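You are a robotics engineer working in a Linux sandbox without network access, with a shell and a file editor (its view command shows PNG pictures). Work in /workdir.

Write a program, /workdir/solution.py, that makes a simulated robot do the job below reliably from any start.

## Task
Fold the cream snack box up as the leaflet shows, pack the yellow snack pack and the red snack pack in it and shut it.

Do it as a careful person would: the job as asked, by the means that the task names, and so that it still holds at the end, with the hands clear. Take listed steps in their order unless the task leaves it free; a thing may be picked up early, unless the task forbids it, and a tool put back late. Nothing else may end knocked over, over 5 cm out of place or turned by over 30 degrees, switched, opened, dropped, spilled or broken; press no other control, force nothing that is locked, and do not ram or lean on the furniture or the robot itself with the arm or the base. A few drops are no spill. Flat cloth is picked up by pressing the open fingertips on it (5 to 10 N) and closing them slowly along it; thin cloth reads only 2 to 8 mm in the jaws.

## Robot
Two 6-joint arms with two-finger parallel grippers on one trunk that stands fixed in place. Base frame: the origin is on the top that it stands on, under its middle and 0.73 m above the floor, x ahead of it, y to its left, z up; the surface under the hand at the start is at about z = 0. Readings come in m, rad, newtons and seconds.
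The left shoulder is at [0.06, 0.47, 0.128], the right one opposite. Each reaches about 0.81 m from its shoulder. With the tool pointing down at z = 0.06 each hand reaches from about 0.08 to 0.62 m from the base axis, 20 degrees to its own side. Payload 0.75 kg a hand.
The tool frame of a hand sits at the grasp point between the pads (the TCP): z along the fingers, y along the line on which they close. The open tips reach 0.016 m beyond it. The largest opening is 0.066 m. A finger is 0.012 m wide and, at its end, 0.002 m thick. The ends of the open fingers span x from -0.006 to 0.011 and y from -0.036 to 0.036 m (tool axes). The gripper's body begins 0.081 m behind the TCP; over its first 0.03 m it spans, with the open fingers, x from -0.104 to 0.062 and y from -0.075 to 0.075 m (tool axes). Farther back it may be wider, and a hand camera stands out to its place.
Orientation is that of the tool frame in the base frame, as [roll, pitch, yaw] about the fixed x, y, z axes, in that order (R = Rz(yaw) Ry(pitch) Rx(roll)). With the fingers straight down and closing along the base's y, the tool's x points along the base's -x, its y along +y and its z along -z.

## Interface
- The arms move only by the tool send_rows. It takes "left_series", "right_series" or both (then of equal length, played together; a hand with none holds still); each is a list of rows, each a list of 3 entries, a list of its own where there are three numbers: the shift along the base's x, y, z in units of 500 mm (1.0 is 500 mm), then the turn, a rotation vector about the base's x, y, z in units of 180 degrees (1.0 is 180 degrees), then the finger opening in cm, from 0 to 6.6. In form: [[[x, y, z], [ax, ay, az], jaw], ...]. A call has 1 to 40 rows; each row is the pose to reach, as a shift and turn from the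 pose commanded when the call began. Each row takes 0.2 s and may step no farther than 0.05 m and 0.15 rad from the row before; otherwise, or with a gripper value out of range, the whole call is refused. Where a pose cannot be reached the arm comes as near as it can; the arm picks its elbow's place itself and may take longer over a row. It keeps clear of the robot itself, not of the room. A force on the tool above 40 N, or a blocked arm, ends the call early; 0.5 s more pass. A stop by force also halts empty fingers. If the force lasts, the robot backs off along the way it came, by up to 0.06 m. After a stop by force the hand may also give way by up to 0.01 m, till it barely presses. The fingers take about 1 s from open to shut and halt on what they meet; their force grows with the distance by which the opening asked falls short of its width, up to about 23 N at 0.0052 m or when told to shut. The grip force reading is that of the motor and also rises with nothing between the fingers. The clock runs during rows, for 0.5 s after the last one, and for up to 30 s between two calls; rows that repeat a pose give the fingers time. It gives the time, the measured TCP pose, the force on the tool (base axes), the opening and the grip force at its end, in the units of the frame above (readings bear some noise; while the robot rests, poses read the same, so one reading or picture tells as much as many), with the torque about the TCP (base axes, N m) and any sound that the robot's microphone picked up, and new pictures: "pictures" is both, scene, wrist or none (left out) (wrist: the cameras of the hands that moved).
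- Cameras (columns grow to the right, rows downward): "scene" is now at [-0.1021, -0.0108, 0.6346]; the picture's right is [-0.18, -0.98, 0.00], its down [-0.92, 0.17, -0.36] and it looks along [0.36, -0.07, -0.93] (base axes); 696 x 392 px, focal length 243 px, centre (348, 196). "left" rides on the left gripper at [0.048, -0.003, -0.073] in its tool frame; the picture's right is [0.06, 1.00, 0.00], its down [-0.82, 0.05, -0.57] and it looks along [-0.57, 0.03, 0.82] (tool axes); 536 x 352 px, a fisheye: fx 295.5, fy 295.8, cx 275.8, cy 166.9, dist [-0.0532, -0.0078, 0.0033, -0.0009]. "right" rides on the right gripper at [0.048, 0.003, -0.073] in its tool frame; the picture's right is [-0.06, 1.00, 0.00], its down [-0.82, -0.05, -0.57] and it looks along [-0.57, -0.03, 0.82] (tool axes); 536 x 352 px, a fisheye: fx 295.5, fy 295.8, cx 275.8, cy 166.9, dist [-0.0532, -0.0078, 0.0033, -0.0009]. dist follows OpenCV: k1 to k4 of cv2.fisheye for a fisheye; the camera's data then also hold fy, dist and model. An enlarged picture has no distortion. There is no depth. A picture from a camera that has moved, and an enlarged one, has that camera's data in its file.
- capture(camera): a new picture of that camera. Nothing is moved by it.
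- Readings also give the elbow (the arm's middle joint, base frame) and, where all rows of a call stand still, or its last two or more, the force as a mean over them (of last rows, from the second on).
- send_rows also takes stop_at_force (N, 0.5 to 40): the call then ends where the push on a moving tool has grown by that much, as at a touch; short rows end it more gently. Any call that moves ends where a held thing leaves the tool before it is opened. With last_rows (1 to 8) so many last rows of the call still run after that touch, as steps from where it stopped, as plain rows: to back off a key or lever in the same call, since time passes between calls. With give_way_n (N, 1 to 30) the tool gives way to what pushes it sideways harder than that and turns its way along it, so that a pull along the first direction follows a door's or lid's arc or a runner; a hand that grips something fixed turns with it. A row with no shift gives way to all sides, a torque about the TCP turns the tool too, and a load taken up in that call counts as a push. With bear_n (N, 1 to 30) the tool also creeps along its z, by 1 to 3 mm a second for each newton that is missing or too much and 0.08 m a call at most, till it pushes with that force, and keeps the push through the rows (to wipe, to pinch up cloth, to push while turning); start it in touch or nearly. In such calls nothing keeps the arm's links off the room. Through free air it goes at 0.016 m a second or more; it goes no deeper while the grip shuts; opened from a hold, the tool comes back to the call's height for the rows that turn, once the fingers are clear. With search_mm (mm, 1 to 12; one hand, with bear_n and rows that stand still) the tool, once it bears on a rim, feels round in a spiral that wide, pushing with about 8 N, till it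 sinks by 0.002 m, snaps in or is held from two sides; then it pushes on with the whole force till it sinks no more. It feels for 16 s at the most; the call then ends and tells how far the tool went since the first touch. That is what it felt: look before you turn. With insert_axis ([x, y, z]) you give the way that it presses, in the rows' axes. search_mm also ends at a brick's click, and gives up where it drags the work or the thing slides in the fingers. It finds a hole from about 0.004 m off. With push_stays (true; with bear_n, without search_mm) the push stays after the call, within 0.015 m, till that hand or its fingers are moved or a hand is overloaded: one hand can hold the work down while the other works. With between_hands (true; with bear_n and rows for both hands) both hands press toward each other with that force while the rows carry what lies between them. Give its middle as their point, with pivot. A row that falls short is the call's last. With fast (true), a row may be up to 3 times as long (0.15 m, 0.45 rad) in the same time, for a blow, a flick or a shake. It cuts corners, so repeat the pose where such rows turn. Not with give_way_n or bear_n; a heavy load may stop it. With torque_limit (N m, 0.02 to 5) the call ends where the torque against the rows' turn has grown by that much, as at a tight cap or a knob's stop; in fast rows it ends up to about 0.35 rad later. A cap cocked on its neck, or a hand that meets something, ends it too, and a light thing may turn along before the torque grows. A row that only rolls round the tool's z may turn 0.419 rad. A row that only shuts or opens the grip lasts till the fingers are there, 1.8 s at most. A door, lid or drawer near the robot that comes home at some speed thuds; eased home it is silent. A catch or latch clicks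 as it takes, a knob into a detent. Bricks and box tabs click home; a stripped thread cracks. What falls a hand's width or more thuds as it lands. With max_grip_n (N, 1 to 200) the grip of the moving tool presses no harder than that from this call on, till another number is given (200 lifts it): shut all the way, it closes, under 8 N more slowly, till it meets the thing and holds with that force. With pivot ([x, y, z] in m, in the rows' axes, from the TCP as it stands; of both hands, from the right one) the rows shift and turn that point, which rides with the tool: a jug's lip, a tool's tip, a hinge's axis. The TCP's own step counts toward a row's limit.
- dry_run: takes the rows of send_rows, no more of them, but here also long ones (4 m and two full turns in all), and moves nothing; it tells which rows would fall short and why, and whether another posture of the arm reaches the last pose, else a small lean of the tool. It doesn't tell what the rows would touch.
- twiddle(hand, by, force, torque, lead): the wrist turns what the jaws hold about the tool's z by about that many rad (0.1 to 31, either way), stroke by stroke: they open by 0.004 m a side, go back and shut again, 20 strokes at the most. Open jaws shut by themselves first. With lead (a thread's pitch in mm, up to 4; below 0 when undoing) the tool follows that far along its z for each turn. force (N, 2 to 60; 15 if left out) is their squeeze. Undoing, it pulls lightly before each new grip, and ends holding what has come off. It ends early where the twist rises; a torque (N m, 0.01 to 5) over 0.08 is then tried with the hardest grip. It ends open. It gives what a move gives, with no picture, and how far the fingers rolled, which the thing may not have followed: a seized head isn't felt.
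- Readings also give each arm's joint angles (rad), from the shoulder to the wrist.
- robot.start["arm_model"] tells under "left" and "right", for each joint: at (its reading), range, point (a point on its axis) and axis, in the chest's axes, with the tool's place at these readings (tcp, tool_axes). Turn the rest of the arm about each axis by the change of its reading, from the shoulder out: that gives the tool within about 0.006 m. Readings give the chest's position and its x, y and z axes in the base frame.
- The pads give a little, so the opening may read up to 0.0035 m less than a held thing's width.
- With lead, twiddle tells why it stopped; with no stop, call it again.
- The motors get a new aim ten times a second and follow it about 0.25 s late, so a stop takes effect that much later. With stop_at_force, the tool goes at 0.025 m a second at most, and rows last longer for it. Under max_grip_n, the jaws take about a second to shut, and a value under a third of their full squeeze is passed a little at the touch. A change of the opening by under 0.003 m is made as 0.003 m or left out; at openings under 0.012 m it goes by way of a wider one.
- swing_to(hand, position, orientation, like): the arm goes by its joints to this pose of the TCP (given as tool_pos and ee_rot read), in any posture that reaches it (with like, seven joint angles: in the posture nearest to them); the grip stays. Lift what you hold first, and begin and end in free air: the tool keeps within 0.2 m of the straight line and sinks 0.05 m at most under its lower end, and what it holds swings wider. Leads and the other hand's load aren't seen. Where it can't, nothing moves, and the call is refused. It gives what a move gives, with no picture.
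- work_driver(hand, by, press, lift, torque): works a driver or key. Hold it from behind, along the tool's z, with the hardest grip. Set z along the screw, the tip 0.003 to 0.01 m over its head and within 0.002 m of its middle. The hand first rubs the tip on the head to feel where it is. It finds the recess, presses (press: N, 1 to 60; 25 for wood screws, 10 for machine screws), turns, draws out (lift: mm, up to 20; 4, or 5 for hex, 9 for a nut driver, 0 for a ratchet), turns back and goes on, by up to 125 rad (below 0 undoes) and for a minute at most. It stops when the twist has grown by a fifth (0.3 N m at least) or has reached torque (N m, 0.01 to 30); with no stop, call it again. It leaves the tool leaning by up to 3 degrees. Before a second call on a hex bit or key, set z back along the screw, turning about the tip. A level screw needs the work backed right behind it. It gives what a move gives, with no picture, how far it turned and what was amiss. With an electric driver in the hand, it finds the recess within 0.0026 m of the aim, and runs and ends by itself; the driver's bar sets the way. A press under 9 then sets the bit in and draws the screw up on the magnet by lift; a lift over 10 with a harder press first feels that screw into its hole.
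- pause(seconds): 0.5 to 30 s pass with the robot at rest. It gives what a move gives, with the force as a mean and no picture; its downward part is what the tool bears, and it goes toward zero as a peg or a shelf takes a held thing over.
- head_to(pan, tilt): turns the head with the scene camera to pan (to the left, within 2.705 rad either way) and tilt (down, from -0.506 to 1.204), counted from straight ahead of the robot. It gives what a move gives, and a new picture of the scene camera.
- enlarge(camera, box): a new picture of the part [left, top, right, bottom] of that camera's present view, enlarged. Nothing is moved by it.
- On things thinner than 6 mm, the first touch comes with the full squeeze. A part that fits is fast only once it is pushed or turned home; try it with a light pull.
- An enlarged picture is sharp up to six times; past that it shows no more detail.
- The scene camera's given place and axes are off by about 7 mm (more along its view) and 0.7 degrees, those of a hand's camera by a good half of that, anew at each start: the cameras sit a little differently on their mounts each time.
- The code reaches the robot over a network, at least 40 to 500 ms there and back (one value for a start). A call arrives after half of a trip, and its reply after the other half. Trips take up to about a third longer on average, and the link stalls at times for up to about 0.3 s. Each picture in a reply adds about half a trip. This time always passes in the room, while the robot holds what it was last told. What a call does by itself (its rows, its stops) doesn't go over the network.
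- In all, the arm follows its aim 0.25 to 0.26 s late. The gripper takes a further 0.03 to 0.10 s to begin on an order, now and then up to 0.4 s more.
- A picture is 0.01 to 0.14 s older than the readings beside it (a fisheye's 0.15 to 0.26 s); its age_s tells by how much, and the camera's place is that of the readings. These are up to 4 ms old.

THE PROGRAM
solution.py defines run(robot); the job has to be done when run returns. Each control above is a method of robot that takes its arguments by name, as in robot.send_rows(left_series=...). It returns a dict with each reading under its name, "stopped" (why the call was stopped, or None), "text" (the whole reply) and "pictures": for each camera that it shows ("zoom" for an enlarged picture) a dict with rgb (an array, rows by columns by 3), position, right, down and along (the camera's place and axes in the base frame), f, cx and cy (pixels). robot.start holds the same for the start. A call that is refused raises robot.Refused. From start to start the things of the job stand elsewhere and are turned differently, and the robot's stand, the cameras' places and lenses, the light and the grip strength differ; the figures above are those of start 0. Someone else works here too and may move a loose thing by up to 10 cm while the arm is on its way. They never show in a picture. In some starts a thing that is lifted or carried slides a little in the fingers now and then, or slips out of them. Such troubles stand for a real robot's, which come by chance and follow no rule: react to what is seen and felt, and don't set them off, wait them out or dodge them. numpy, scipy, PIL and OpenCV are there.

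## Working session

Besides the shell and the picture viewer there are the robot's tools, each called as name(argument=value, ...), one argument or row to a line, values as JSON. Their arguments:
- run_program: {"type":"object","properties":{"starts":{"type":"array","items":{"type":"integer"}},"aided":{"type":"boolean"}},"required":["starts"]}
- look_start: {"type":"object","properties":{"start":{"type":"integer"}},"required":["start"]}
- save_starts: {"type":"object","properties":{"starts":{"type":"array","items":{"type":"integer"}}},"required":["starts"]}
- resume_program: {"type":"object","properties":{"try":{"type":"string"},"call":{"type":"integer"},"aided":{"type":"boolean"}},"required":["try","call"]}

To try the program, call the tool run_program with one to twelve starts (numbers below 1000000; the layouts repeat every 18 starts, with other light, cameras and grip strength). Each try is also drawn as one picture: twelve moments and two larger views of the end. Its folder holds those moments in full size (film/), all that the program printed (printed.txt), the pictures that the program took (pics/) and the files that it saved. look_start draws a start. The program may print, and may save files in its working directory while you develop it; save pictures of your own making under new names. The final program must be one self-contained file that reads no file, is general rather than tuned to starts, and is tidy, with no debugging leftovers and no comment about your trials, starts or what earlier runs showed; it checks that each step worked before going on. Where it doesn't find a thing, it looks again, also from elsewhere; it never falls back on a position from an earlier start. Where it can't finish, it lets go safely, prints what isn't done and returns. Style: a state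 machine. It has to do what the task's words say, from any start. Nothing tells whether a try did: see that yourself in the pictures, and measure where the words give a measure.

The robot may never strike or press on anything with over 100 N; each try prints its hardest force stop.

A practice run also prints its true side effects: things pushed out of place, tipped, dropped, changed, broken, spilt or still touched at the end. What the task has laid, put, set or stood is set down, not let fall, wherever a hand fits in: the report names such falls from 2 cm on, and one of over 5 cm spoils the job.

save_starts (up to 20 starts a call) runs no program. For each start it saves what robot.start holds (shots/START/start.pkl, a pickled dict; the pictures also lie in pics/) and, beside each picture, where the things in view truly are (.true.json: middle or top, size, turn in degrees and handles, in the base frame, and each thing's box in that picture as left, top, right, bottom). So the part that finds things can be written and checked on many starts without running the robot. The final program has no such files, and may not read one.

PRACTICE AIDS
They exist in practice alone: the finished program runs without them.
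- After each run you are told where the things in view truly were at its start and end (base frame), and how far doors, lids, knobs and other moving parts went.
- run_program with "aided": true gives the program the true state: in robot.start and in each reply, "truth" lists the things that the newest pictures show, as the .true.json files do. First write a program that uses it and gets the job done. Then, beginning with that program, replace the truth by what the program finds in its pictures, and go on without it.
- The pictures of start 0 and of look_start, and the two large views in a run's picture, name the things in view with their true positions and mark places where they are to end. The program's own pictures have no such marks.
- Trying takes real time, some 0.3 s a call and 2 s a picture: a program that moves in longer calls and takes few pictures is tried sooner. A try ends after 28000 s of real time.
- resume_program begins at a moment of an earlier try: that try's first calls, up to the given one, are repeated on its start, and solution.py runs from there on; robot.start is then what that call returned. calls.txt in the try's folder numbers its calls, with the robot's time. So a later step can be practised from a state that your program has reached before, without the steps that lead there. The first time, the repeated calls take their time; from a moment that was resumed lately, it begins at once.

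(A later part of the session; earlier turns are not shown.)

```bash
cd /workdir; cat src/e_eyes.py
```

```text
# ---------------------------------------------------------------- finding the other things

PACK, BOARD, LEAFLET = np.array([54, 122, 22]) * MM, np.array([190, 170, 9]) * MM, np.array([420, 193, 265]) * MM
LABEL, LABEL_OFF = np.array([44, 40]) * MM, 21 * MM
LABEL_LINES = np.array([(14.5, 12.5, 2.5), (18, 4, 2.5), (11, -6.5, 4), (7, -15, 2.5)]) * MM  # half length, height, half height
COLOURS = {'yellow': lambda r, g, b: np.minimum(r, g) - b - 1.5 * np.maximum(r - g - .3, 0), 'red': lambda r, g, b: r - np.maximum(g, b)}


def polygon(corners, spacing, closed=True):
    """Points along the sides of a polygon, and the tangents there."""
    corners = np.array(corners, float)
    sides = [(a, b, int(np.linalg.norm(b - a) / spacing)) for a, b in zip(corners, np.roll(corners, -1, 0))][:None if closed else -1]
    return (np.vstack([a + (b - a) * (np.arange(n)[:, None] + .5) / n for a, b, n in sides]),
            np.vstack([np.tile(unit(b - a), (n, 1)) for a, b, n in sides]))


SHAPES = {'board': polygon(np.array([(-.5, -.5, 1), (.5, -.5, 1), (.5, .5, 1), (-.5, .5, 1)]) * BOARD, .012),
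          'leaflet': polygon(np.array([(-.5, -.05, .9), (-.5, -.5, 0), (.5, -.5, 0), (.5, -.05, .9)]) * LEAFLET, .012, False),
          'edge': polygon([(0, -.5, 0), (0, .5, 0)], .012, False)}


def solids_of(name, place):
    centre, R = place * [1, 1, 0], about(2, place[2])
    if name == 'board':
        return [(centre + Z * BOARD[2] / 2, R, BOARD / 2)]
    slope, size = np.degrees(np.arctan2(LEAFLET[1] / 2, LEAFLET[2])), np.array([LEAFLET[0], 6 * MM, np.hypot(LEAFLET[1] / 2, LEAFLET[2])])
    return [(centre + R @ (LEAFLET * [0, s / 4, .5]), R @ turn(X, s * slope), size / 2) for s in (1, -1)]


def colourful(rgb, colour):
    return COLOURS[colour](*np.moveaxis(np.log(rgb + np.float32(12)), -1, 0))


def labels(view, colour, on_table):
    """Points of the table's area at which a label of this colour may lie, likeliest first."""
    rgb, points = view.top(np.array([.15, 0, .028]), .55, 3 * MM)
    level = cv2.GaussianBlur(colourful(rgb, colour), (0, 0), 3.5) * (on_table(points) > 0)
    peaks = np.argwhere((level == cv2.dilate(level, np.ones((21, 21)))) & (level > .4))
    return [points[i, j] for i, j in sorted(peaks, key=lambda peak: -level[tuple(peak)])[:4]]


def read_label(view, colour, near):
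    """The pack whose label lies near this point, at its height, as a solid; None if there is none."""
    step = .5 * MM
    rgb, points = view.top(near, .06, step)
    level = colourful(rgb, colour)
    peak = np.quantile(level, .95)
    mask = cv2.morphologyEx(np.uint8(level > .72 * peak), cv2.MORPH_CLOSE, np.ones((5, 5)))
    outlines = cv2.findContours(mask, cv2.RETR_EXTERNAL, cv2.CHAIN_APPROX_NONE)[0]
    if peak < .6 or not outlines:
        return None
    mask = cv2.drawContours(0 * mask, [max(outlines, key=cv2.contourArea)], 0, 1, -1)
    pixels = np.argwhere(cv2.morphologyEx(mask, cv2.MORPH_OPEN, cv2.getStructuringElement(cv2.MORPH_ELLIPSE, (17, 17))))
    if not .8 < len(pixels) * step ** 2 / LABEL.prod() < 1.25:
        return None
    offsets = (pixels - pixels.mean(0)) @ [step, 1j * step]
    yaws = np.angle(-(offsets ** 4).sum()) / 4 + np.arange(4) * np.pi / 2
    ink, local = -level[tuple(pixels.T)], offsets * np.exp(-1j * yaws)[:, None]
    inner = np.abs(np.stack([local[0].real, local[0].imag])).max(0) < 18 * MM
    text = np.any([(np.abs(local.real) < length) & (np.abs(local.imag - y) < height) for length, y, height in LABEL_LINES], 0)
    match = [np.corrcoef(ink[inner], lines[inner])[0, 1] for lines in text]
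    R = about(2, yaws[np.argmax(match)])
    return (points[tuple(pixels.T)].mean(0) + R @ [0, LABEL_OFF, -PACK[2] / 2], R, PACK / 2) if max(match) > .25 else None


# ---------------------------------------------------------------- what is known of the scene

HEAD_TILT = 1.2
ANYWHERE = places(np.arange(-.05, .4, .015), np.arange(-.42, .43, .015), np.radians(np.arange(0, 360, 5)))
CALIBRATION_SPREAD = np.r_[[.04] * 6, [.012] * 3, [.003] * 3, [.008] * 3]
CORNERS = np.array(list(itertools.product((-1, 1), repeat=3)))
ROUND = unit([way for way in itertools.product((-1, 0, 1), repeat=3) if any(way)])
BODIES = [centre + CORNERS * (size + 4 * MM) @ axes.T for centre, axes, size in ROBOT] + [
    (x, y, 0) + np.vstack([about(2, np.arange(16) * np.pi / 8) @ (radius + 8 * MM, 0, z) for z in (0, top)]) for x, y, radius, top in POSTS]
FINGERS_IN_VIEW = np.int32([[(186, 98), (192, 145), (146, 352), (0, 352), (0, 168)], [(358, 98), (355, 145), (410, 352), (536, 352), (536, 168)]])


def balls(centres, radii):
    return (centres[:, None] + radii[:, None, None] * ROUND).reshape(-1, 3)


class World:
    """The box, the solids of the other things and the table's edges, kept up by looking."""

    def __init__(self, rig):
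        self.rig, self.box, self.things, self.spots = rig, None, {'unseen': [(Z * .1, np.eye(3), np.array([1, 1, .17]))]}, {}
        self.edges = [(-X, .065)]  # the robot's foot stands on the table, so it reaches back that far
        self.mount, self.head = np.zeros(6), None

    def imagined(self, box):
        world = copy.copy(self)
        world.box = box
        return world

    def but(self, *names):
        return [solid for name, solids in self.things.items() if name not in names for solid in solids]

    def on_table(self, points):
        """How far inside the table's edges each point lies."""
        return np.min([limit - points @ normal for normal, limit in self.edges], 0)

    def hide_robot(self, view, arms):
        for body in BODIES:
            view.hide(body)
        for arm in arms:
            at = spheres(arm.side, arm.joints() + arm.offset, arm.opening()) + arm.shift
            view.hide(balls(np.array([SHOULDER[arm.side], at[-len(UPPER_AT) - 1]]), np.array([.06, .05])))
            for part in slice(0, FINGERS, 2), slice(1, FINGERS, 2), slice(FINGERS, WHOLE_HAND), slice(WHOLE_HAND - 1, -len(UPPER_AT)):
                view.hide(balls(at[part], RADII[part] + 4 * MM))

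    def head_view(self, picture):
        view = View(picture)
        view.p, view.R = view.pose(self.mount)
        self.hide_robot(view, self.rig.arms)
        return view

    def wide(self, pan=None):
        reply = self.rig.call('capture', camera='scene') if pan is None else self.rig.call('head_to', pan=pan, tilt=HEAD_TILT)
        self.head = self.head_view(reply['pictures']['scene'])
        return self.head

    def zoom(self, points, margin):
        u, size = self.head.project(points), self.head.rgb.shape[1::-1]
        u, margin = np.column_stack([u.real, u.imag]), margin / self.head.pixel(points.mean(0))
        low = np.clip(u.min(0) - margin, 0, np.subtract(size, 40))
        corners = np.r_[low, np.clip(u.max(0) + margin, low + 40, size)]
        return self.head_view(self.rig.call('enlarge', camera='scene', box=[int(v) for v in corners])['pictures']['zoom'])

    def hand_picture(self, arm):
        """A picture of the hand's camera, and where that camera is said to sit from the fingertips."""
        self.rig.call('pause', seconds=.5)
        picture = self.rig.call('capture', camera=arm.side)['pictures'][arm.side]
        (p, R), (eye, axes) = arm.reading(), View.given(picture)
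        return picture, (eye - p) @ R - Z * TIP, R.T @ axes

    def hand_view(self, arm):
        (picture, eye, axes), (p, R) = self.hand_picture(arm), arm.pose()
        view = View(picture, p + R @ eye, R @ axes)
        view.p, view.R = view.pose(arm.mount)
        cv2.fillPoly(view.free, FINGERS_IN_VIEW, 0)
        self.hide_robot(view, [self.rig.other(arm)])
        return view, (arm.joints(), eye, axes)

    def find_blank(self):
        """Find the flat blank, and take the head camera's true height and tilt from it."""
        for pan in 0, .5, -.5:
            box = search_box(self.wide(pan), Box(.15, 0., 0.), ANYWHERE, .015, 40)
            if Outline(self.head, box).share(self.head)[0] > .55:
                self.wide(0)
                view, fixed = self.zoom(box.corners(), .025), np.zeros(len(CREASES))
                box, _ = refine(view, box, np.r_[PLACE_SPREAD * 9, fixed, np.zeros(6)], (12, 8, 5))
                box, _ = refine(view, box, np.r_[PLACE_SPREAD * 9, fixed, .005, .005, .008, .01, .01, .01], (8, 5, 3, 2, 2))
                if Outline(view, box).share(view)[0] > .75:
                    p, R = View.given(view.picture)
                    self.box, self.mount = box, np.r_[(view.p - p) @ R, rotvec(R.T @ view.R)]
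                    return
        raise Retry('the flat box is nowhere to be seen')

    def find_surroundings(self):
        view, self.things, self.spots, self.edges = self.wide(), {}, {}, self.edges[:1]
        lines = np.array([(d * np.cos(a), d * np.sin(a), a) for a in np.radians(np.arange(-18, 19, 1.5)) for d in np.arange(.2, .6, .01)])
        for score, place in search(view, *SHAPES['edge'], lines, .01, 6):
            normal = about(2, place[2]) @ X
            if score > .6 and self.box.centre @ normal < place[:2] @ normal[:2] - .05:
                self.edges.append((normal, place[:2] @ normal[:2]))
        self.find_thing('leaflet', places(np.arange(.25, .65, .012), np.arange(-.55, .55, .012), np.radians(np.arange(-130, -49, 4))))
        for colour in COLOURS:
            self.find_pack(colour)
        x, y, _ = np.mean([self.things[colour][0][0] for colour in COLOURS], 0)
        near = np.arange(-.12, .12, .012)
        self.find_thing('board', places(x + near, y + near, np.radians(np.arange(0, 180, 5))))

    def find_thing(self, name, candidates):
        """Take the best of these places for the thing, if it shows there clearly better than where it was.

        Where another place fits it about as well, that is kept clear of too.
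        """
        candidates = candidates[self.on_table(candidates) > .06]
        if len(candidates):
            (score, place), *others = search(self.head, *SHAPES[name], candidates, .012, 4)
            known = search(self.head, *SHAPES[name], self.spots[name][None], 3 * MM, 1)[0][0] if name in self.spots else 0
            if score > max(.55, known + .25):
                rivals = [other for fit, other in others if fit > score - .04 and .04 < np.linalg.norm((other - place)[:2]) < .2]
                self.spots[name], self.things[name] = place, [solid for at in [place] + rivals[:1] for solid in solids_of(name, at)]

    def nearby(self, view, box):
        """The box where it best fits, should someone have moved it."""
        return search_box(view, box, around(box.state()[:3], .012, 10, .17), .012)

    def look(self, expected=None):
        """Bring the box's state up to date; a step may have left its creases as expected or as they were."""
        guesses, loose = [self.box] + ([self.box.bent(expected)] if expected else []), expected or {}
        shown = ['floor'] + [name for name in CREASES if self.box.corners([name])[:, 2].max() > .01] + [
            name for crease in loose for name in family(crease)]
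        self.wide()
        for attempt, enough in enumerate((.72, .68, .64, .6)):
            view = self.zoom(np.vstack([box.corners(PANELS if attempt else shown) for box in guesses]), .03)
            view.learn_card(guesses[0])
            box = max((fit_box(view, guess, loose) for guess in guesses), key=lambda box: Outline(view, box).score(view))
            if Outline(view, box).share(view)[0] > enough:
                break
            guesses = [search_box(self.head, guess, ANYWHERE, .015, 40) if attempt == 1 else self.nearby(self.head, guess) for guess in guesses]
            loose = CREASES if attempt else loose
        else:
            raise Retry('the box is not to be made out')
        self.box = box
        for name, place in list(self.spots.items()):
            self.find_thing(name, around(place, .012, 9, .2))

    def follow(self, guess, loose):
        """Bring the box's place and a few creases up to date while the hands are at it."""
        self.wide()
        view = self.zoom(guess.corners(), .04)
        view.learn_card(guess)
        box = fit_box(view, guess, loose, {name: angle for name, angle in guess.angles.items() if name not in loose})
        self.box = box if Outline(view, box).share(view)[0] > .6 else guess

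    def confirm(self):
        """Make sure, just before touching it, that the box has not been moved."""
        view = self.wide()
        moved = self.nearby(view, self.box)
        if (np.abs(moved.corners(['floor']) - self.box.corners(['floor'])).max() > 5 * MM
                and Outline(view, moved).score(view, .6) > Outline(view, self.box).score(view, .6) + 15):
            self.box = moved
            raise Retry('the box has been moved')

    def rest_height(self, point):
        """How high the face lies on which a pack at this point rests."""
        if self.in_box(point):
            return CARD
        return BOARD[2] * ('board' not in self.things or distance(point * [1, 1, 0], self.things['board']) < .01)

    def packed(self):
        return [colour for colour in COLOURS if colour in self.things and self.in_box(self.things[colour][0][0])]

    def in_box(self, point):
        return bool((np.abs((point - self.box.centre) @ self.box.R)[:2] < (.094, .085)).all())

    def across_box(self, colour):
        return (self.things[colour][0][0] - self.box.centre) @ self.box.R[:, 0]

    def well_laid(self, colour):
        """Whether the pack lies lengthwise in one half of the box, clear of where the wings and the flap go."""
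        centre, axes, size = self.things[colour][0]
        x, y, _ = ((centre + np.array([(1, 1, 0), (1, -1, 0), (-1, 1, 0), (-1, -1, 0)]) * size @ axes.T - self.box.centre) @ self.box.R).T
        return bool((x * np.sign(x.mean())).min() > -6 * MM and np.abs(x).max() < .084 and y.min() > -.064 and y.max() < .088)

    def find_pack(self, colour):
        for pan in None, .5, -.5:
            for point in labels(self.wide(pan), colour, self.on_table):
                point = point * [1, 1, 0] + Z * (self.rest_height(point) + PACK[2])
                pack = read_label(self.zoom(point[None], .07), colour, point)
                if pack:
                    self.things[colour] = [pack]
                    return pan and self.wide(0)
        self.wide(0)
        raise Retry(f'the {colour} snack pack is nowhere to be seen')

    def viewpoints(self, arm, used, count):
        """Postures, as unlike as may be, in which the flat blank tells the hand's camera well where it is."""
        view, (_, eye, axes) = self.hand_view(arm)
        aims = np.array([(*self.box.at(x, y), far) for x in (-70, 70) for y in (-140, -50, 50) for far in (.2, .28)])
        R, aims = np.repeat(POKERS[0], len(aims), 0), np.tile(aims, (len(POKERS[0]), 1))
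        cameras = aims[:, :3] - R @ axes @ unit([0, -.2, 1]) * aims[:, 3:]
        q = solve(arm.side, cameras - R @ eye, R)
        at = spheres(arm.side, q, OPEN)
        fit = (strain(q) < .6) & (at[:, 0, 2] > .055) & (np.min([own_room(at), room(at, self.but()), headroom(at)], 0) > .04)
        points, out, _ = (part[~RIM_CREASE][::2] for part in self.box.rim())
        rays = points - cameras[fit, None]
        view.p, view.R, view.free[:] = np.zeros(3), np.eye(3), 1
        cv2.fillPoly(view.free, FINGERS_IN_VIEW, 0)
        seen = view.read(view.free, view.project(rays @ (R @ axes)[fit])) * np.all([from_robot(points - rays * t) > .01 for t in (.03, .15, .3)], 0)
        normals = unit(np.cross(rays, np.cross(Z, out))) * (seen / np.linalg.norm(rays, axis=-1))[..., None]
        J = np.concatenate([normals, np.cross(rays, normals)], -1) * view.picture['f']
        doubt = np.sqrt(np.linalg.inv(np.swapaxes(J, 1, 2) @ J + np.eye(6)).diagonal(0, 1, 2)[:, :3].sum(1))
        q = q[fit][doubt < max(1.2 * MM, np.quantile(doubt, .25) if len(doubt) else 0)]
        if len(q) < count:
            raise Retry('a hand cannot get a view of the box')
        picks = list(used) or [q[np.argmin(np.linalg.norm(q - q.mean(0), axis=1))]]
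        while len(picks) < len(used) + count:
            picks.append(q[np.argmax(np.linalg.norm((q[:, None] - picks) * [1.5, 1.5, 1.5, .8, 1, .4], axis=-1).min(1))])
        return picks[len(used):]

    def sight(self, arm):
        """Where the hand's camera truly is, told by the flat blank in its picture; None if it doesn't show."""
        view, reading = self.hand_view(arm)
        outline, (p, R), fits = Outline(view, self.box), (view.p, view.R), []
        turns = np.radians(places(np.arange(-8, 8.1), np.arange(-8, 8.1), np.arange(-8, 8.1, 2)))
        u = view.project(outline.points[::2], np.hstack([0 * turns, turns]))
        scores = view.edges(u, outline.normals[::2], 4, .1).sum(1)
        for _ in range(4):
            best = turns[np.argmax(scores)]
            scores[np.abs(turns - best).max(1) < .04] = -np.inf
            view.p, view.R = p, R @ matrix(best)
            _, information = refine(view, self.box, np.r_[np.zeros(3 + len(CREASES)), [.012] * 3, [.05] * 3], (14, 10, 7, 5, 3, 2, 2))
            outline = Outline(view, self.box)
            fits.append((outline.score(view), *outline.share(view), view.p, view.R, information))
        _, share, points, p, R, information = max(fits, key=lambda fit: fit[0])
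        view.p, view.R = p, R
        if share > .8 and points > 50:
            spread = np.linalg.inv(information) / 2 + np.diag([.4 * MM] * 3 + [.002] * 3) ** 2
            return *reading, p, R, np.linalg.inv(np.linalg.cholesky(spread))


def calibrate(arm, sights):
    """Fit the offsets of the arm's joints, base and camera to its sights; returns how badly each is met."""
    q, eye, axes, seen_at, seen_axes, weights = map(np.array, zip(*sights))

    def misses(x):
        *_, p, R = links(arm.side, q + x[:6])
        p, R = p + x[6:9] + apply(R, eye + axes @ x[9:12]), R @ axes @ matrix(x[12:])
        back = np.swapaxes(seen_axes, 1, 2)
        return apply(weights, np.hstack([apply(back, p - seen_at), rotvec(back @ R)]))

    x = least_squares(lambda x: np.r_[misses(x).ravel(), x / CALIBRATION_SPREAD], np.r_[arm.offset, arm.shift, arm.mount],
                      loss='soft_l1', f_scale=2, x_scale=CALIBRATION_SPREAD).x
    held = arm.joints_for(arm.p, arm.R)
    arm.offset, arm.shift, arm.mount = np.split(x, [6, 9])
    arm.p, arm.R = arm.pose_at(held)
    return np.sqrt((misses(x) ** 2).mean(1))
```

```bash
cd /workdir; cat src/d_see.py
```

```text
# ---------------------------------------------------------------- pictures
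# Pixels and directions in a picture are complex numbers: column + 1j * row.

DIRECTIONS = 12


class View:
    """A picture, the camera that took it, and the edges in it."""

    def __init__(self, picture, p=None, R=None):
        self.picture, self.rgb = picture, np.ascontiguousarray(picture['rgb'])
        self.p, self.R = self.given(picture) if p is None else (p, R)
        self.free = np.ones(self.rgb.shape[:2], np.uint8)
        self.bare, self.shadows, self.fields = np.zeros(self.free.shape, np.float32), 0, {}

    def slopes(self):
        """For each direction of a normal, the squared slopes across a short stretch of edge, along it, and broadly across it."""
        light, steps, slopes = np.log(self.rgb + np.float32(25)), np.arange(-5., 6), []
        broad = cv2.GaussianBlur(light, (0, 0), 2.5)
        broad = np.gradient(broad, axis=1), np.gradient(broad, axis=0)
        for angle in np.arange(DIRECTIONS) * np.pi / DIRECTIONS:
            u = (steps + 1j * steps[:, None]) * np.exp(-1j * angle)
            bell = np.exp(-(u.real / .85) ** 2 / 2 - (u.imag / 2.2) ** 2 / 2)
            images = [cv2.filter2D(light, -1, np.float32(bell * v / (bell * v * v).sum())) for v in (u.real, u.imag)]
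            images.append(cv2.addWeighted(broad[0], np.cos(angle), broad[1], np.sin(angle), 0))
            slopes.append([cv2.transform(image * image, np.ones((1, 3))) for image in images])
        return np.swapaxes(slopes, 0, 1)

    def learn_card(self, box):
        """Mark what is clearly bluer than the card is here, and so cannot be card; from now on, pass over the soft edges of shadows."""
        self.shadows = 1
        light = np.log(cv2.GaussianBlur(self.rgb, (0, 0), 1) + np.float32(8))
        warmth, u = light[..., 0] - light[..., 2], self.project(np.array([box.at(x, y, 3) for x in range(-80, 81, 16) for y in range(-72, 73, 16)]))
        card = np.quantile(self.read(warmth, u), .35)
        self.bare = np.clip((card - .16 - cv2.dilate(warmth, np.ones((3, 3)))) / .08, 0, 1) * self.free

    @staticmethod
    def given(picture):
        axes = np.column_stack([picture[axis] for axis in ('right', 'down', 'along')])
        return np.array(picture['position'], float), matrix(rotvec(axes))

    def pose(self, mount):
        """The camera's pose once it is shifted and turned a little in its own axes."""
        return self.p + mount[..., :3] @ self.R.T, self.R @ matrix(mount[..., 3:])

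    def project(self, points, mount=None):
        p, R = (self.p, self.R) if mount is None else self.pose(mount)
        d, lens = (points - p[..., None, :]) @ R, self.picture
        u = d[..., 0] + 1j * d[..., 1]
        if lens.get('model') == 'fisheye':
            angle = np.minimum(np.arctan2(np.abs(u), d[..., 2]), 1.5)
            u = u / (np.abs(u) + 1e-12) * angle * np.polyval([*lens['dist'][::-1], 1], angle ** 2)
        else:
            u = u / np.maximum(d[..., 2], 1e-3)
        return u.real * lens['f'] + lens['cx'] - .5 + 1j * (u.imag * lens.get('fy', lens['f']) + lens['cy'] - .5)

    def pixel(self, point):
        """How long a pixel is at that point."""
        return np.linalg.norm(point - self.p) / self.picture['f']

    def normals(self, points, tangents):
        return 1j * np.exp(1j * np.angle(self.project(points + tangents * 1e-4) - self.project(points)))

    @staticmethod
    def read(image, u):
        flat = u.ravel()
        flat = np.r_[flat, np.zeros(-len(flat) % 1024)].reshape(-1, 1024)
        values = cv2.remap(image, np.float32(flat.real), np.float32(flat.imag), cv2.INTER_LINEAR)
        return values.reshape(flat.size, *image.shape[2:])[:u.size].reshape(u.shape + image.shape[2:])

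    def edges(self, u, normals, blur=0., faint=.035):
        """How clearly an edge with this normal runs through each pixel: 1 at most, below 0 if it runs across."""
        if (blur, faint) not in self.fields:
            across, along, broad = self.slopes
            fields = (np.maximum(across - broad * self.shadows, 0) - along) / (across + along + faint ** 2) * self.free
            fields = [cv2.GaussianBlur(field, (0, 0), blur) * (1 + .5 * blur * blur) ** .5 for field in fields] if blur else fields
            self.fields[blur, faint] = np.minimum(np.pad(fields, ((0, 0), (2, 2), (0, 0))), 1).reshape(-1, self.free.shape[1])
        rows, k = len(self.free), np.round(np.angle(normals) / np.pi * DIRECTIONS) % DIRECTIONS
        return self.read(self.fields[blur, faint], u.real + 1j * (np.clip(u.imag, -1, rows) + 2 + k * (rows + 4)))

    def hide(self, points):
        """Mark what the convex body round these points covers."""
        u = self.project(points[(points - self.p) @ self.R[:, 2] > .03])
        if len(u):
            cv2.fillConvexPoly(self.free, cv2.convexHull(np.int32(np.column_stack([u.real, u.imag]))), 0)

    def top(self, centre, reach, step):
        """The level plane through the centre as seen from above, rows along x; and its points."""
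        steps = np.arange(-reach, reach, step)
        points = centre + steps[:, None, None] * X + steps[:, None] * Y
        return self.read(self.rgb, self.project(points)), points


# ---------------------------------------------------------------- the box in a picture

PLACE_SPREAD = np.array([.01, .01, .05])
RANGES = {name: range(-50 if 'ear' in name else -4, 70 if name == 'front wall' else 126, 2) for name in CREASES}
SCANS = ([{name: RANGES[name]} for name in CREASES if name.endswith('side')]
         + [{'front wall': range(0, 70, 5), 'inner wall': range(-6, 100, 6)}, {'back wall': range(0, 94, 4), 'lid': range(-3, 99, 3)}]
         + [{name: RANGES[name]} for name in CREASES if not name.endswith('side')])
FLAT_LOW, FLAT_HIGH = (np.array([pick(outline, 0) for *_, outline in PANELS.values()])[:, None] * MM for pick in (np.min, np.max))


class Outline:
    """The card's edges as a view would show them: where the face ends, and how wide the cut face is beside it."""

    def __init__(self, view, box):
        points, out, inner = box.rim()
        self.side = np.sign(((view.p - points) * inner).sum(-1))[..., None]
        self.points, self.tangents = self.face(box), np.cross(inner, out)
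        self.at, self.normals = view.project(self.points), view.normals(self.points, self.tangents)
        band = view.project(points - inner * self.side * CARD / 2) - self.at
        self.band = self.normals * (band / self.normals).real * (((view.p - points) * out).sum(-1) > 0) * ~RIM_CREASE
        R, t = box.moves()
        start, eye = ((p - t[..., None, :]) @ R - Z * CARD / 2 for p in (self.points[..., None, :, :], view.p))
        part = start[..., 2:] / (start[..., 2:] - eye[..., 2:] + 1e-12)
        hit = (start + (eye - start) * part)[..., :2]
        hidden = (((hit > FLAT_LOW) & (hit < FLAT_HIGH)).all(-1) & (part[..., 0] > .002) & (part[..., 0] < 1)).any(-2)
        bends = np.stack([box.yaw * 0] + [np.abs(box.angles[name]) for name in CREASES], -1)[..., RIM_PANEL]
        weight = np.float32(~hidden * view.read(view.free, self.at) * np.where(RIM_CREASE, bends > 35, 1))
        self.weight = weight / np.maximum(self.crowd(weight, RIM_SPACING * MM / view.pixel(points.reshape(-1, 3).mean(0))), 1)
        self.astray = view.read(view.bare, view.project(points - out * 3 * MM))

    def crowd(self, weight, spacing):
        """How many edges run through each point's place in the picture; together they count as one."""
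        at = np.complex64(self.at)
        apart = (at[..., None, :] - at[..., None]) * np.complex64(self.normals.conj()[..., None])
        near = np.maximum(1 - np.abs(apart.real) / 3.5, 0) * np.maximum(1 - np.abs(apart.imag) / np.float32(2 * spacing), 0)
        return (near @ weight[..., None])[..., 0] / 2

    def face(self, box):
        points, out, inner = box.rim()
        return points + (inner * self.side - out * (self.side > 0) * RIM_CREASE[:, None]) * CARD / 2

    def clarity(self, view, blur=0.):
        return (view.edges(self.at, self.normals, blur) + view.edges(self.at + self.band, self.normals, blur)) / 2

    def score(self, view, blur=0.):
        """Edges that show count for this outline; those that fail to, and card where there is none, against it."""
        return (self.weight * (self.clarity(view, blur) - .22) - self.astray).sum(-1)

    def share(self, view, names=PANELS):
        """What part of these panels' edges shows where it should, and of how many points."""
        weight = self.weight * np.isin(RIM_PANEL, [list(PANELS).index(name) for name in names])
        return weight @ (self.clarity(view) > .3) / max(weight.sum(), 1), weight.sum()

    def offsets(self, view, reach):
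        """How far along its normal each point's edge was found, and how clearly."""
        steps = np.arange(-reach - 1, reach + 1.1, .5)
        u, normals = self.at[:, None] + self.normals[:, None] * steps, self.normals[:, None]
        profile = sum(np.sqrt(np.maximum(view.edges(v, normals, faint=.15), 0)) for v in (u, u + self.band[:, None])) / 2
        before, here, after = profile[:, :-2], profile[:, 1:-1], profile[:, 2:]
        peaks = (here > before) * (here >= after) * np.minimum(here, .45) * (1 - .5 * (steps[1:-1] / (reach + 1)) ** 2)
        pick = np.arange(len(u)), np.argmax(peaks + .1 * here * (peaks > 0), 1)
        a, b, c = before[pick], here[pick], after[pick]
        return steps[1:-1][pick[1]] + .25 * np.clip((a - c) / (a - 2 * b + c - 1e-9), -1, 1), np.clip(peaks[pick] / .15 - .7, 0, 1)


def refine(view, box, spread, reaches, expected=None):
    """Fit the box's state and then the camera's mount, as far as they have a spread, to the edges.

    The view is moved by the fit. Returns the box and the information matrix of what was fitted.
    """
    free = np.flatnonzero(spread)
    spread, moved = spread[free], np.zeros(6)
    prior = np.r_[(expected or box).state(), moved][free]
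    for reach in reaches:
        outline, state = Outline(view, box), np.r_[box.state(), np.zeros(6)]
        offsets, clear = outline.offsets(view, reach)
        trials = state + np.eye(len(state))[free] * 1e-5
        u = view.project(outline.face(Box.of(trials[:, :-6])), trials[:, -6:])
        J = ((u - outline.at) / outline.normals).real.T / 1e-5
        step, off = np.zeros(len(free)), np.r_[box.state(), moved][free] - prior
        for scale in np.geomspace(reach * .7, max(.5, reach * .12), 6):
            weights = outline.weight * clear / (1 + ((J @ step - offsets) / scale) ** 2) ** 2 / (2 * scale) ** 2
            pull = 1 / (spread ** 2 + (off + step) ** 2 / 4)
            information = J.T @ (J * weights[:, None]) + np.diag(pull)
            step = np.linalg.solve(information, J.T @ (weights * offsets) - pull * off)
        state[free] += step
        box, moved = Box.of(state[:-6]), moved + state[-6:]
        view.p, view.R = view.pose(state[-6:])
    return box, information


def places(xs, ys, yaws):
    return np.stack(np.meshgrid(xs, ys, yaws), -1).reshape(-1, 3)


def around(place, step, n, arm):
    """A grid of places round one, in steps that move a point at that distance from it alike."""
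    steps = np.arange(-n, n + 1) * step
    return place + places(steps, steps, steps / arm)


def search(view, points, tangents, candidates, step, keep):
    """The places, best first and with their scores, at which these edges of a rigid thing show; hidden ones count a little."""
    def scores(trials, blur):
        R = np.swapaxes(about(2, trials[:, 2]), 1, 2)
        at = points @ R + (trials * [1, 1, 0])[:, None]
        u = view.project(at)
        return (view.edges(u, view.normals(at, tangents @ R), round(blur / pixel, 1)) + .35 * (1 - view.read(view.free, u))).mean(1)

    pixel, arm = view.pixel(candidates.mean(0) * [1, 1, 0]), np.linalg.norm(points[:, :2], axis=1).mean()
    coarse, found = np.concatenate([scores(part, step * .6) for part in np.array_split(candidates, len(candidates) // 2000 + 1)]), []
    for _ in range(keep):
        place = candidates[np.argmax(coarse)]
        coarse[np.linalg.norm((candidates - place) * [1, 1, arm], axis=1) < 2.5 * step] = -1
        for fine in step / 2, step / 4, step / 8:
            trials = around(place, fine, 2, arm)
            values = scores(trials, max(fine * .6, pixel / 2))
            place = trials[np.argmax(values)]
        found.append((values.max(), place))
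    return sorted(found, key=lambda pair: -pair[0])


def search_box(view, box, candidates, step, keep=8):
    """The box in the best of these places, its creases as they are."""
    outline = Outline(view, box)
    pick = np.flatnonzero(~RIM_CREASE & (outline.points[:, 2] < .07))[::4]
    found = search(view, (outline.points[pick] - box.centre) @ box.R, outline.tangents[pick] @ box.R, candidates, step, keep)
    return max((box.placed(*place) for _, place in found), key=lambda box: Outline(view, box).score(view, 1.))


def scan(view, box, ranges, reluctance):
    """The box with the angles, out of all these, that fit best; card doesn't go through the table."""
    grid = np.array(list(itertools.product(*ranges.values())), float)
    columns = [3 + CREASES.index(name) for name in ranges]
    states = np.tile(box.state(), (len(grid) + 1, 1))
    states[1:, columns] = grid
    scores = -reluctance * np.minimum(((states - states[0]) / 20) ** 2, 1).sum(1)
    for part in np.array_split(np.arange(len(states)), len(states) // 12 + 1):
        outline = Outline(view, Box.of(states[part]))
        scores[part] += outline.score(view, 1.2 * len(ranges)) - 20 * (outline.points[..., 2].min(1) < -5 * MM)
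    return Box.of(states[np.argmax(scores)])


def fit_box(view, guess, loose, held=None):
    """The box as the view shows it. The loose creases, and those whose panels don't show as guessed, may be anywhere."""
    held = held or held_angles(guess)
    guess = guess.bent({name: 0. for name in CREASES if abs(guess.angles[name]) < 3} | held)
    box = search_box(view, guess, around(guess.state()[:3], 5 * MM, 4, .15), 5 * MM, 2)
    spread = [0. if name in held else 8. if name in loose else 2. if guess.angles[name] else .5 for name in CREASES]
    spread = np.r_[PLACE_SPREAD, spread, np.zeros(6)]
    box, _ = refine(view, box, spread, (6, 4, 3))
    for _ in range(2):
        outline, before = Outline(view, box), box
        unclear = [name for name in CREASES for share, points in [outline.share(view, [name])] if share < .55 and points > 4]
        for ranges in SCANS:
            if set(ranges) & {*loose, *unclear} and not set(ranges) & set(held):
                box = scan(view, box, ranges, 2 if set(ranges) & set(loose) else 5)
        box, _ = refine(view, box, spread, (4, 3, 2))
        if np.abs(box.state() - before.state()).max() < 1.5:
            break
    return box
```

```bash
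cd /workdir; grep -h -o "TEXT.*out of reach.*" runs/080*/log.txt runs/080*/*/log.txt 2>/dev/null | cut -c1-160 | sort | uniq | head -5; ls runs | tail -9; grep -n -i "lift\b\|edgewise" old/src_ctx7/*.py | cut -c1-220 | head -20; cat dev/reg.py; cat dev/smoke.py
```

```text
TEXT 1011 right hand out of reach, approached as far as the arm can: row 6 (row 6: the arm is stretched; short by 0.006 
TEXT 1040 right hand out of reach, approached as far as the arm can: row 10 (row 10: joint 5 at its end (1 is at the sho
TEXT 233 left hand out of reach, approached as far as the arm can: row 2 (row 2: the arm would meet the robot's body; s
TEXT 399 left hand out of reach, approached as far as the arm can: row 2 (row 2: the arm is stretched; short by 0.01 m 
TEXT 488 right hand out of reach, approached as far as the arm can: row 6 (row 6: joint 1 at its end (1 is at the shoul
078_start6
079_start14
080_start0
080_start12
080_start13
080_start3
080_start5
080_start7
081_start13
old/src_ctx7/g_fold.py:13:class Edgewise(Step):
old/src_ctx7/g_fold.py:29:class Lift(Edgewise):
old/src_ctx7/g_fold.py:60:            self.note('lift', pusher)
old/src_ctx7/g_fold.py:67:class Raise(Edgewise):
old/src_ctx7/g_fold.py:73:    def __init__(self, world, names, keys, pushes, hold, expected, short=0., jam=0, step=5, edgewise=11):
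old/src_ctx7/g_fold.py:75:        self.pushes, self.hold, self.jam, self.edgewise = pushes, hold, jam, edgewise
old/src_ctx7/g_fold.py:91:                     - panel.out * np.interp(bend, (40, 100), (self.edgewise, 0)))
old/src_ctx7/k_job.py:7:    """Whether an edge is too low to get a finger under; after each lift, that is tried all the same."""
old/src_ctx7/k_job.py:9:    return panel.at(0, panel.high[1], -CARD / 2)[2] < 4 * MM and tries[Lift, name] <= tries[Raise, name]
old/src_ctx7/k_job.py:17:            steps[name] = Lift(world, {name: 1}, 30, 26)
old/src_ctx7/k_job.py:40:        step = Lift(world, dict(zip(FRONT, (0, .45, .55))), 22, 24, 3 * MM)
old/src_ctx7/k_job.py:51:    manner = dict(short=4 * MM, step=2, edgewise=9) if world.box.corners(['lid flap'])[:, 2].max() < 8 * MM else dict(short=2 * MM, step=3, edgewise=4)
# regression over saved looks: prints only errors
import sys;sys.path.insert(0,'dev')
from lk import *
for run in sys.argv[1:]:
    run,*rng=run.split(':');prev={};o=[];t0=time.time();n=0
    for f in sorted(glob.glob(run+'/look*.pkl')):
        d,v=load(f);k=int(f[-8:-4]);before=Box.of(d['before']).bent(prev);prev=dict(d['A']);e=d['expected'] or {}
        if rng and not int(rng[0])<=k<=int(rng[1]): continue
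        v.learn_card(before);n+=1
        fits=[fit_box(v,g,e) for g in [before]+[before.bent(e)]*bool(e)];sc=[Outline(v,b).score(v) for b in fits];b=fits[np.argmax(sc)];T=d['fresh']
        err=['%s%.0f(%.0f)'%(SHORT[c],T[c],b.angles[c]) for c in T if abs(T[c]-b.angles[c])>3 and c not in FRONT[1:]]
        if all(c in T for c in FRONT[1:]) and abs(sum(T[c]-b.angles[c] for c in FRONT[1:]))>3: err.append('TI%.0f(%.0f)'%(sum(T[c] for c in FRONT[1:]),b.bend(FRONT[1:])))
        sh=Outline(v,b).share(v)[0];amb=len(fits)>1 and np.abs(fits[0].state()-fits[1].state()).max()>10
        if err or sh<.75 or amb and abs(sc[0]-sc[1])<8: o.append('%d: %s s%.2f%s'%(k,' '.join(err),sh,' d%.0f'%(sc[1]-sc[0]) if amb else ''))
    print(run[5:],'%.1fs'%((time.time()-t0)/max(n,1)),' | '.join(o),flush=True)
# offline: play the whole job against an ideal robot, to catch slips of the pen
import sys,pickle
src=open('dev/plan.py').read()
exec(src[:src.index('def fake')].replace('FR()','Rig(Robot())'))
class Robot:
    class Refused(Exception): pass
    def __init__(s):
        s.start=dict(pickle.load(open('shots/0/start.pkl','rb')));s.r=dict(s.start);s.t=0;s.grip=200
        s.c={a:(np.array(s.r[a+'_tool_pos']),Rotation.from_euler('xyz',s.r[a+'_ee_rot']).as_matrix()) for a in('left','right')}
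    def reply(s):
        for a,(p,R) in s.c.items(): s.r[a+'_tool_pos']=p;s.r[a+'_ee_rot']=Rotation.from_matrix(R).as_euler('xyz');s.r[a+'_ft_force']=[0,0,20]
        return dict(s.r,text='',stopped=None)
    def send_rows(s,max_grip_n=None,**k):
        s.grip=max_grip_n or s.grip;assert len({len(v) for v in k.values()})==1
        for a in s.c:
            if a+'_series' in k:
                rows=k[a+'_series'];sh=np.array([[0,0,0]]+[r[0] for r in rows])*.5;Q=Rotation.from_rotvec(np.array([[0,0,0]]+[r[1] for r in rows])*np.pi)
                assert len(rows)<=40 and np.linalg.norm(np.diff(sh,axis=0),axis=1).max()<=.05 and (Q[1:]*Q[:-1].inv()).magnitude().max()<=.15
                s.c[a]=(s.c[a][0]+sh[-1],Q[-1].as_matrix()@s.c[a][1]);s.r[a+'_grip_width']=max(rows[-1][2]/100,.054 if s.grip==14 else .003)
        s.t+=.2*len(rows)+.8;return s.reply()
    def pause(s,seconds): s.t+=seconds;return s.reply()
    def swing_to(s,hand,position,orientation): s.c[hand]=(np.array(position),Rotation.from_euler('xyz',orientation).as_matrix());return s.reply()
Hands.note=lambda *a:None
exec(src[src.index('def told'):src.index("if __name__")])
def look(w,expected=None):
    s=CUR[0]
    if isinstance(s,Pack): w.things[s.colour]=[(w.box.at(CUR[1][0].label[0],12,14),w.box.R,PACK/2)]
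    if hasattr(s,'goal'):
        for c in CUR[2]: p,R,z=w.things[c][0];Q=s.goal.R@s.box.R.T;w.things[c]=[(s.goal.centre+Q@(p-s.box.centre),Q@R,z)]
    w.box=w.box.bent(expected or {})
    if isinstance(s,Ear): n=s.name.split()[0]+' side';w.box=w.box.bent({n:w.box.angles[n]-3})
CUR=[]
for c in Tip,Raise,Ear,Roll,Twist,Crimp,Pack,Shut,PressShut,Drag,Carry:
    def play(s,*parts,f=c.play): CUR[:]=s,parts,s.world.packed();f(s,*parts)
    c.play=play
for n in map(int,sys.argv[1:]):
    w=world_of(n);w.look=lambda e=None:look(w,e);w.confirm=lambda:None;w.follow=lambda g,l:setattr(w,'box',g);w.hand_view=lambda a:(None,)
    read_label=lambda v,c,near:w.things[c][0]
    j=Job(w);j.park();j.state='sides';j.run();j.withdraw();print(j.state,'sim %.0f'%w.rig.robot.t)
```

```bash
cd /workdir; sed -n 10,125p old/src_ctx7/g_fold.py; sed -n 1,25p old/src_ctx7/k_job.py; cat dev/lk.py | head -40
```

```text
    return .63 * (peak - 14)


class Edgewise(Step):
    """A step in which one finger of the open hand works on the free edge of a row of panels."""

    def __init__(self, world, names, short):
        super().__init__(world)
        self.names, self.last, self.short = names, names[-1], short
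        self.outward = self.box.R @ np.r_[PANELS[self.last][2], 0]
        self.alongs = (0,) if names == FRONT else (-.04, 0, .04)

    def held_opposite(self, lead):
        x, y = -np.array(PANELS[self.last][2])
        if x:
            return self.held(lead, np.array([-15, 15, 45]) * x, (-45, 0, 45))
        return self.held(lead, (-35, 0, 35), np.array([-30, 10, 50]) * y, (0, 10 * y))


class Lift(Edgewise):
    """Push a fingertip against the edge of flat card and raise it by friction; `shares` part the bend."""

    def __init__(self, world, shares, angle, push, short=0.):
        super().__init__(world, list(shares), short)
        self.shares, self.angle, self.push = shares, angle, push
        self.expected = {name: share * angle / 3 for name, share in shares.items()}
        boxes = [self.bent(t) for t in (0, angle / 2, angle)]
        strokes = [(along, [Key(box[self.last].at(along, box[self.last].high[1], .002) + self.outward * (gap - HOOK / 2), box)
                            for box, gap in zip(boxes, (.012, 0, 0))], *astride(self.outward, (8, 14), 8)) for along in self.alongs]
        self.roles = self.held_opposite(Role(strokes, HOOK, family(self.names[0])))

    def bent(self, angle):
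        return self.box.bent({name: share * angle for name, share in self.shares.items()})

    def play(self, lead, hold):
        pusher, holder, outward, push = lead.arm, hold.arm, self.outward, self.push
        tip = finger(lead.R, HOOK, outward)

        def behind(angle):
            return behind_edge(self.bent(angle)[self.last], lead.label, tip, outward, 0., self.short)

        start = (behind(0) + outward * 9 * MM) * [1, 1, 0]
        self.take_up(hold, pusher, start, lead.R, HOOK)
        edge = behind(0) * [1, 1, 0] + Z * (sole(tip) + self.press(pusher, start, 6, tip))
        self.rig.move({pusher: [Way(edge + outward * 5 * MM, force=-outward * push / 3 - Z * 4),
                                Way(edge, force=-outward * push * .8 - Z * 3), Way(edge, force=-outward * push - Z * 2)],
                       holder: [Way(force=holder.force + outward * push * t) for t in (.1, .3, .5)]}, step=None)
        self.note('pushed', pusher)
        for part in np.split(np.linspace(0, self.angle, 9)[1:], 2):
            pusher.move([Way(edge + behind(angle) - behind(0), force=-outward * push) for angle in part], step=None)
            self.note('lift', pusher)
        here = pusher.pose()[0]
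        self.rig.move({pusher: [Way(here, force=np.zeros(3)), Way(edge + outward * 12 * MM + Z * (here[2] - edge[2]) * .6)],
                       holder: [Way(force=-Z * HOLD_FORCE)]}, step=.01)
        self.leave(pusher, holder)


class Raise(Edgewise):
    """Hook a finger under an edge and carry it up and over through the key angles.

    `pushes` gives the force by the whole bend. With `jam` it goes on with that force where ears are in the way.
    """

    def __init__(self, world, names, keys, pushes, hold, expected, short=0., jam=0, step=5, edgewise=11):
        super().__init__(world, names, short)
        self.pushes, self.hold, self.jam, self.edgewise = pushes, hold, jam, edgewise
        self.boxes, self.expected = self.through(names, keys, step), expected
        strokes = [(along, [Key(box[self.last].at(along, box[self.last].high[1] - .01) + self.outward * (gap - HOOK / 2), box)
                            for box, gap in zip(spread_over(self.boxes, 4), (.02, .008, .004, 0))],
                    *astride(self.outward, (8, 16) if self.box.angles[names[0]] < 20 else (-4, 6, 16), 12)) for along in self.alongs]
        self.roles = self.held_opposite(Role(strokes, HOOK, family(names[0])))

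    def play(self, lead, hold):
        pusher, outward, edge, now = lead.arm, self.outward, self.box[self.last], self.box.bend(self.names)
        tip, rise = finger(lead.R, HOOK, outward), np.zeros(3)
        first = np.clip(edge.at(0, edge.high[1] - self.short, -CARD / 2)[2], 0, 16 * MM)

        def way(box, load=1.):
            panel, bend = box[self.last], box.bend(self.names)
            p = behind_edge(panel, lead.label, tip, outward, np.interp(bend, (45, 75), (first, 16 * MM)), self.short)
            force = (panel.inner * np.interp(bend, *self.pushes) * np.interp(bend - now, (0, 20), (.25, 1))
                     - panel.out * np.interp(bend, (40, 100), (self.edgewise, 0)))
            return Way(p + rise, force=force * load)

        start = way(self.box).p + outward * 10 * MM
        self.take_up(hold, pusher, start, lead.R, HOOK)
        if first < 14 * MM:
            rise = Z * self.press(pusher, start * [1, 1, 0], 5, tip)
            pusher.go(way(self.box).p + outward * 3 * MM, force=-outward * 6 - Z * 4)
        else:
            pusher.go(start)
        self.note('hooked', pusher)
        for part in np.array_split(self.boxes, 2):
            pusher.move([way(box) for box in part], step=None)
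            self.note('raise', pusher)
        last = self.boxes[-1]
        if self.jam:
            goal = way(last)
            pusher.go(force=unit(goal.force) * self.jam)
            for _ in range(10):
                self.note('jam', pusher)
                if (pusher.pose()[0] - goal.p) @ unit(goal.force) > 2 * MM:
                    break
                self.rig.call('pause', seconds=.5)
            pusher.move([goal])
        self.rig.call('pause', seconds=self.hold)
        self.note('held', pusher)
        pusher.move([way(last.bent({name: last.angles[name] * part for name in self.names}), load)
                     for part, load in np.linspace((1, .6), (.45, 0), 10)], step=None)
        self.leave(pusher, hold.arm)


class Ear(Step):
    """Carry an ear round its upright crease, pushing low so that the side stays as it stands."""

    def __init__(self, world, name, angle):


# ---------------------------------------------------------------- which steps are due
# Each function gives, by name, the steps that the box as it stands calls for; `tries` counts those that were made.

def lies_flat(world, tries, name):
    """Whether an edge is too low to get a finger under; after each lift, that is tried all the same."""
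    panel = world.box[name]
    return panel.at(0, panel.high[1], -CARD / 2)[2] < 4 * MM and tries[Lift, name] <= tries[Raise, name]


def sides_due(world, tries):
    steps = {}
    for side in SIDES:
        name = f'{side} side'
        if lies_flat(world, tries, name):
            steps[name] = Lift(world, {name: 1}, 30, 26)
        elif world.box.angles[name] < 82 - 4 * tries[Raise, name]:
            expected = {name: 88, f'{side} front ear': -20, f'{side} back ear': -20}
            steps[name] = Raise(world, [name], [(149,)], ((135, 148), (8, 10)), 10, expected, jam=20)
    return steps


def ears_due(world, tries):
    """The ears, back ones first; then the sides once more, which have given way a little."""
import pickle,glob,sys,time
exec(''.join(open(f).read() for f in sorted(glob.glob('src/[a-e]_*.py'))))
np.set_printoptions(precision=1,suppress=True,linewidth=200)
SHORT={'left side':'LS','right side':'RS','left front ear':'LF','right front ear':'RF','left back ear':'LB','right back ear':'RB','front wall':'F','wall top':'T','inner wall':'I','back wall':'B','lid':'L','lid flap':'P','left lid wing':'LW','right lid wing':'RW'}
def load(f):
    d=pickle.load(open(f,'rb'));v=View(dict(d['pic'],rgb=cv2.imdecode(d['png'],1)),d['p'],d['R']);v.free=cv2.imdecode(d['free'],0);return d,v
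def draw(v,box,k=1):
    o=Outline(v,box);im=cv2.resize(v.rgb[...,::-1],None,fx=k,fy=k,interpolation=cv2.INTER_CUBIC);c=o.clarity(v)
    im=(im*(.6+.4*cv2.resize(v.free,im.shape[1::-1]))[...,None]).astype(np.uint8)
    for u,w,cc in zip(o.at,o.weight,c):
        if w>0: cv2.circle(im,(int((u.real+.5)*k*16-8),int((u.imag+.5)*k*16-8)),14,(0,200,0) if cc>.3 else (0,0,255),-1,cv2.LINE_AA,4)
    return im
def sheet(ims,cols,out='pics/a.png',h=None):
    H=h or max(i.shape[0] for i in ims);ims=[cv2.resize(i,(i.shape[1]*H//i.shape[0],H),interpolation=cv2.INTER_AREA) for i in ims]
    rows=[np.hstack(ims[i:i+cols]) for i in range(0,len(ims),cols)];W=max(r.shape[1] for r in rows)
    cv2.imwrite(out,np.vstack([np.pad(r,((0,0),(0,W-r.shape[1]),(0,0))) for r in rows]))
if __name__=='__main__':
    ims=[]
    for f in sys.argv[2:]:
        d,v=load(f);ims.append(draw(v,Box.of(d['est'])));print(f[-8:-4],v.rgb.shape,'%.1fs'%d['t'],end=' ')
    sheet(ims,int(sys.argv[1]))
```

```bash
cd /workdir; export OMP_NUM_THREADS=1 OPENBLAS_NUM_THREADS=1; cp -r src old/src_ctx8; (python dev/reg.py runs/080_start0 runs/080_start3 runs/080_start5 > /tmp/reg_a.txt 2>&1 &) ; (python dev/reg.py runs/080_start7 runs/080_start12 runs/080_start13 > /tmp/reg_b.txt 2>&1 &); sleep 2; cat dev/sub.py; cat dev/plan.py; for s in 0 3 5 7 12 13; do ls runs/080_start$s/look*.pkl | wc -l; done
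```

```text
def sub(p,*pairs):
    s=open(p).read()
    for a,b in zip(pairs[::2],pairs[1::2]):
        if isinstance(a,tuple):
            i=s.index(a[0]);j=s.index(a[1],i) if a[1] else len(s);s=s[:i]+b+s[j:]
        else:
            assert s.count(a)==1,(p,a,s.count(a));s=s.replace(a,b)
    open(p,'w').write(s)
# offline: plan the whole job on a layout with expected outcomes
import glob,json,sys,time,pickle
exec(''.join(open(f).read() for f in sorted(glob.glob('src/[a-y]_*.py'))))
np.set_printoptions(precision=1,suppress=True,linewidth=200)
SHORT={'left side':'LS','right side':'RS','left front ear':'LF','right front ear':'RF','left back ear':'LB','right back ear':'RB','front wall':'F','wall top':'T','inner wall':'I','back wall':'B','lid':'L','lid flap':'P','left lid wing':'LW','right lid wing':'RW','left side again':'LS2','right side again':'RS2'}
def truth(n):
    T={}
    for f in glob.glob(f'shots/{n}/pics/*.true.json'):
        d=json.load(open(f));d=d if isinstance(d,list) else d.get('things',d)
        for t in d: T[t['name']]=t
    for f in glob.glob(f'runs/074_start{n}/data.pkl'): T.update(pickle.load(open(f,'rb'))['T'])
    return T
class FA:
    def __init__(s,side): s.side=side;s.offset=np.zeros(6);s.shift=np.zeros(3);s.tried=[]
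class FR:
    def __init__(s): s.left,s.right=s.arms=FA('left'),FA('right')
    other=Rig.other
    def call(s,*a,**k): pass
EDGE={5:.329,8:.397,14:.339}
def world_of(n):
    T=truth(n);w=World(FR());b=T['cream snack box'];w.box=Box(*b['centre'][:2],np.radians(b['yaw']));w.things={}
    for k,nm in(('box leaflet','leaflet'),('small board','board')):
        if k in T: w.things[nm]=solids_of(nm,np.r_[T[k]['centre'][:2],np.radians(T[k]['yaw'])])
    for c in COLOURS:
        t=T.get(c+' snack pack') or T['small board'];w.things[c]=[(np.r_[t['centre'][:2],.02],about(2,np.radians(t['yaw'])),PACK/2)]
    if n in EDGE: w.edges.append((X,EDGE[n]))
    w.find_pack=lambda c:None;w.look=lambda *a,**k:None
    return w
def fake(s,*parts):
    w=s.world
    if hasattr(s,'goal'):
        for c in w.packed(): p,R,z=w.things[c][0];Q=s.goal.R@w.box.R.T;w.things[c]=[(s.goal.centre+Q@(p-w.box.centre),Q@R,z)]
        w.box=s.goal
    elif isinstance(s,Pack): w.things[s.colour]=[(w.box.at(parts[0].label[0],10,14),w.box.R,PACK/2)]
    else:
        e=dict(s.expected)
        if isinstance(s,Ear): n=s.name.split()[0]+' side';e[n]=w.box.angles[n]-3
        w.box=w.box.bent(e)
for c in Tip,Raise,Ear,Roll,Twist,Crimp,Pack,Shut,PressShut,Drag,Carry: c.play=fake
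def told(s,name,step,cost,parts,shift):
    if shift: g=shift[0].goal;print('[%.1f>%d,%d,%d]'%(cost,*g.centre[:2]*1e3,np.degrees(g.yaw)),end=' ',flush=True)
    else: print('%s%s%s%.1f'%(type(step).__name__[:2],SHORT.get(name,name[0]),parts[0].arm.side[0] if parts else '?',cost),end=' ',flush=True)
Job.told=told
if __name__=='__main__':
  for n in map(int,sys.argv[1:]):
    w=world_of(n);j=Job(w);j.state='sides';t=time.time();print(n,'%d,%d,%d'%(*w.box.centre[:2]*1e3,np.degrees(w.box.yaw)),end=': ')
    try: j.run()
    except GiveUp as e: print('GIVEUP',e,end=' ')
    print('%.0fs'%(time.time()-t))
46
28
56
41
47
44
```

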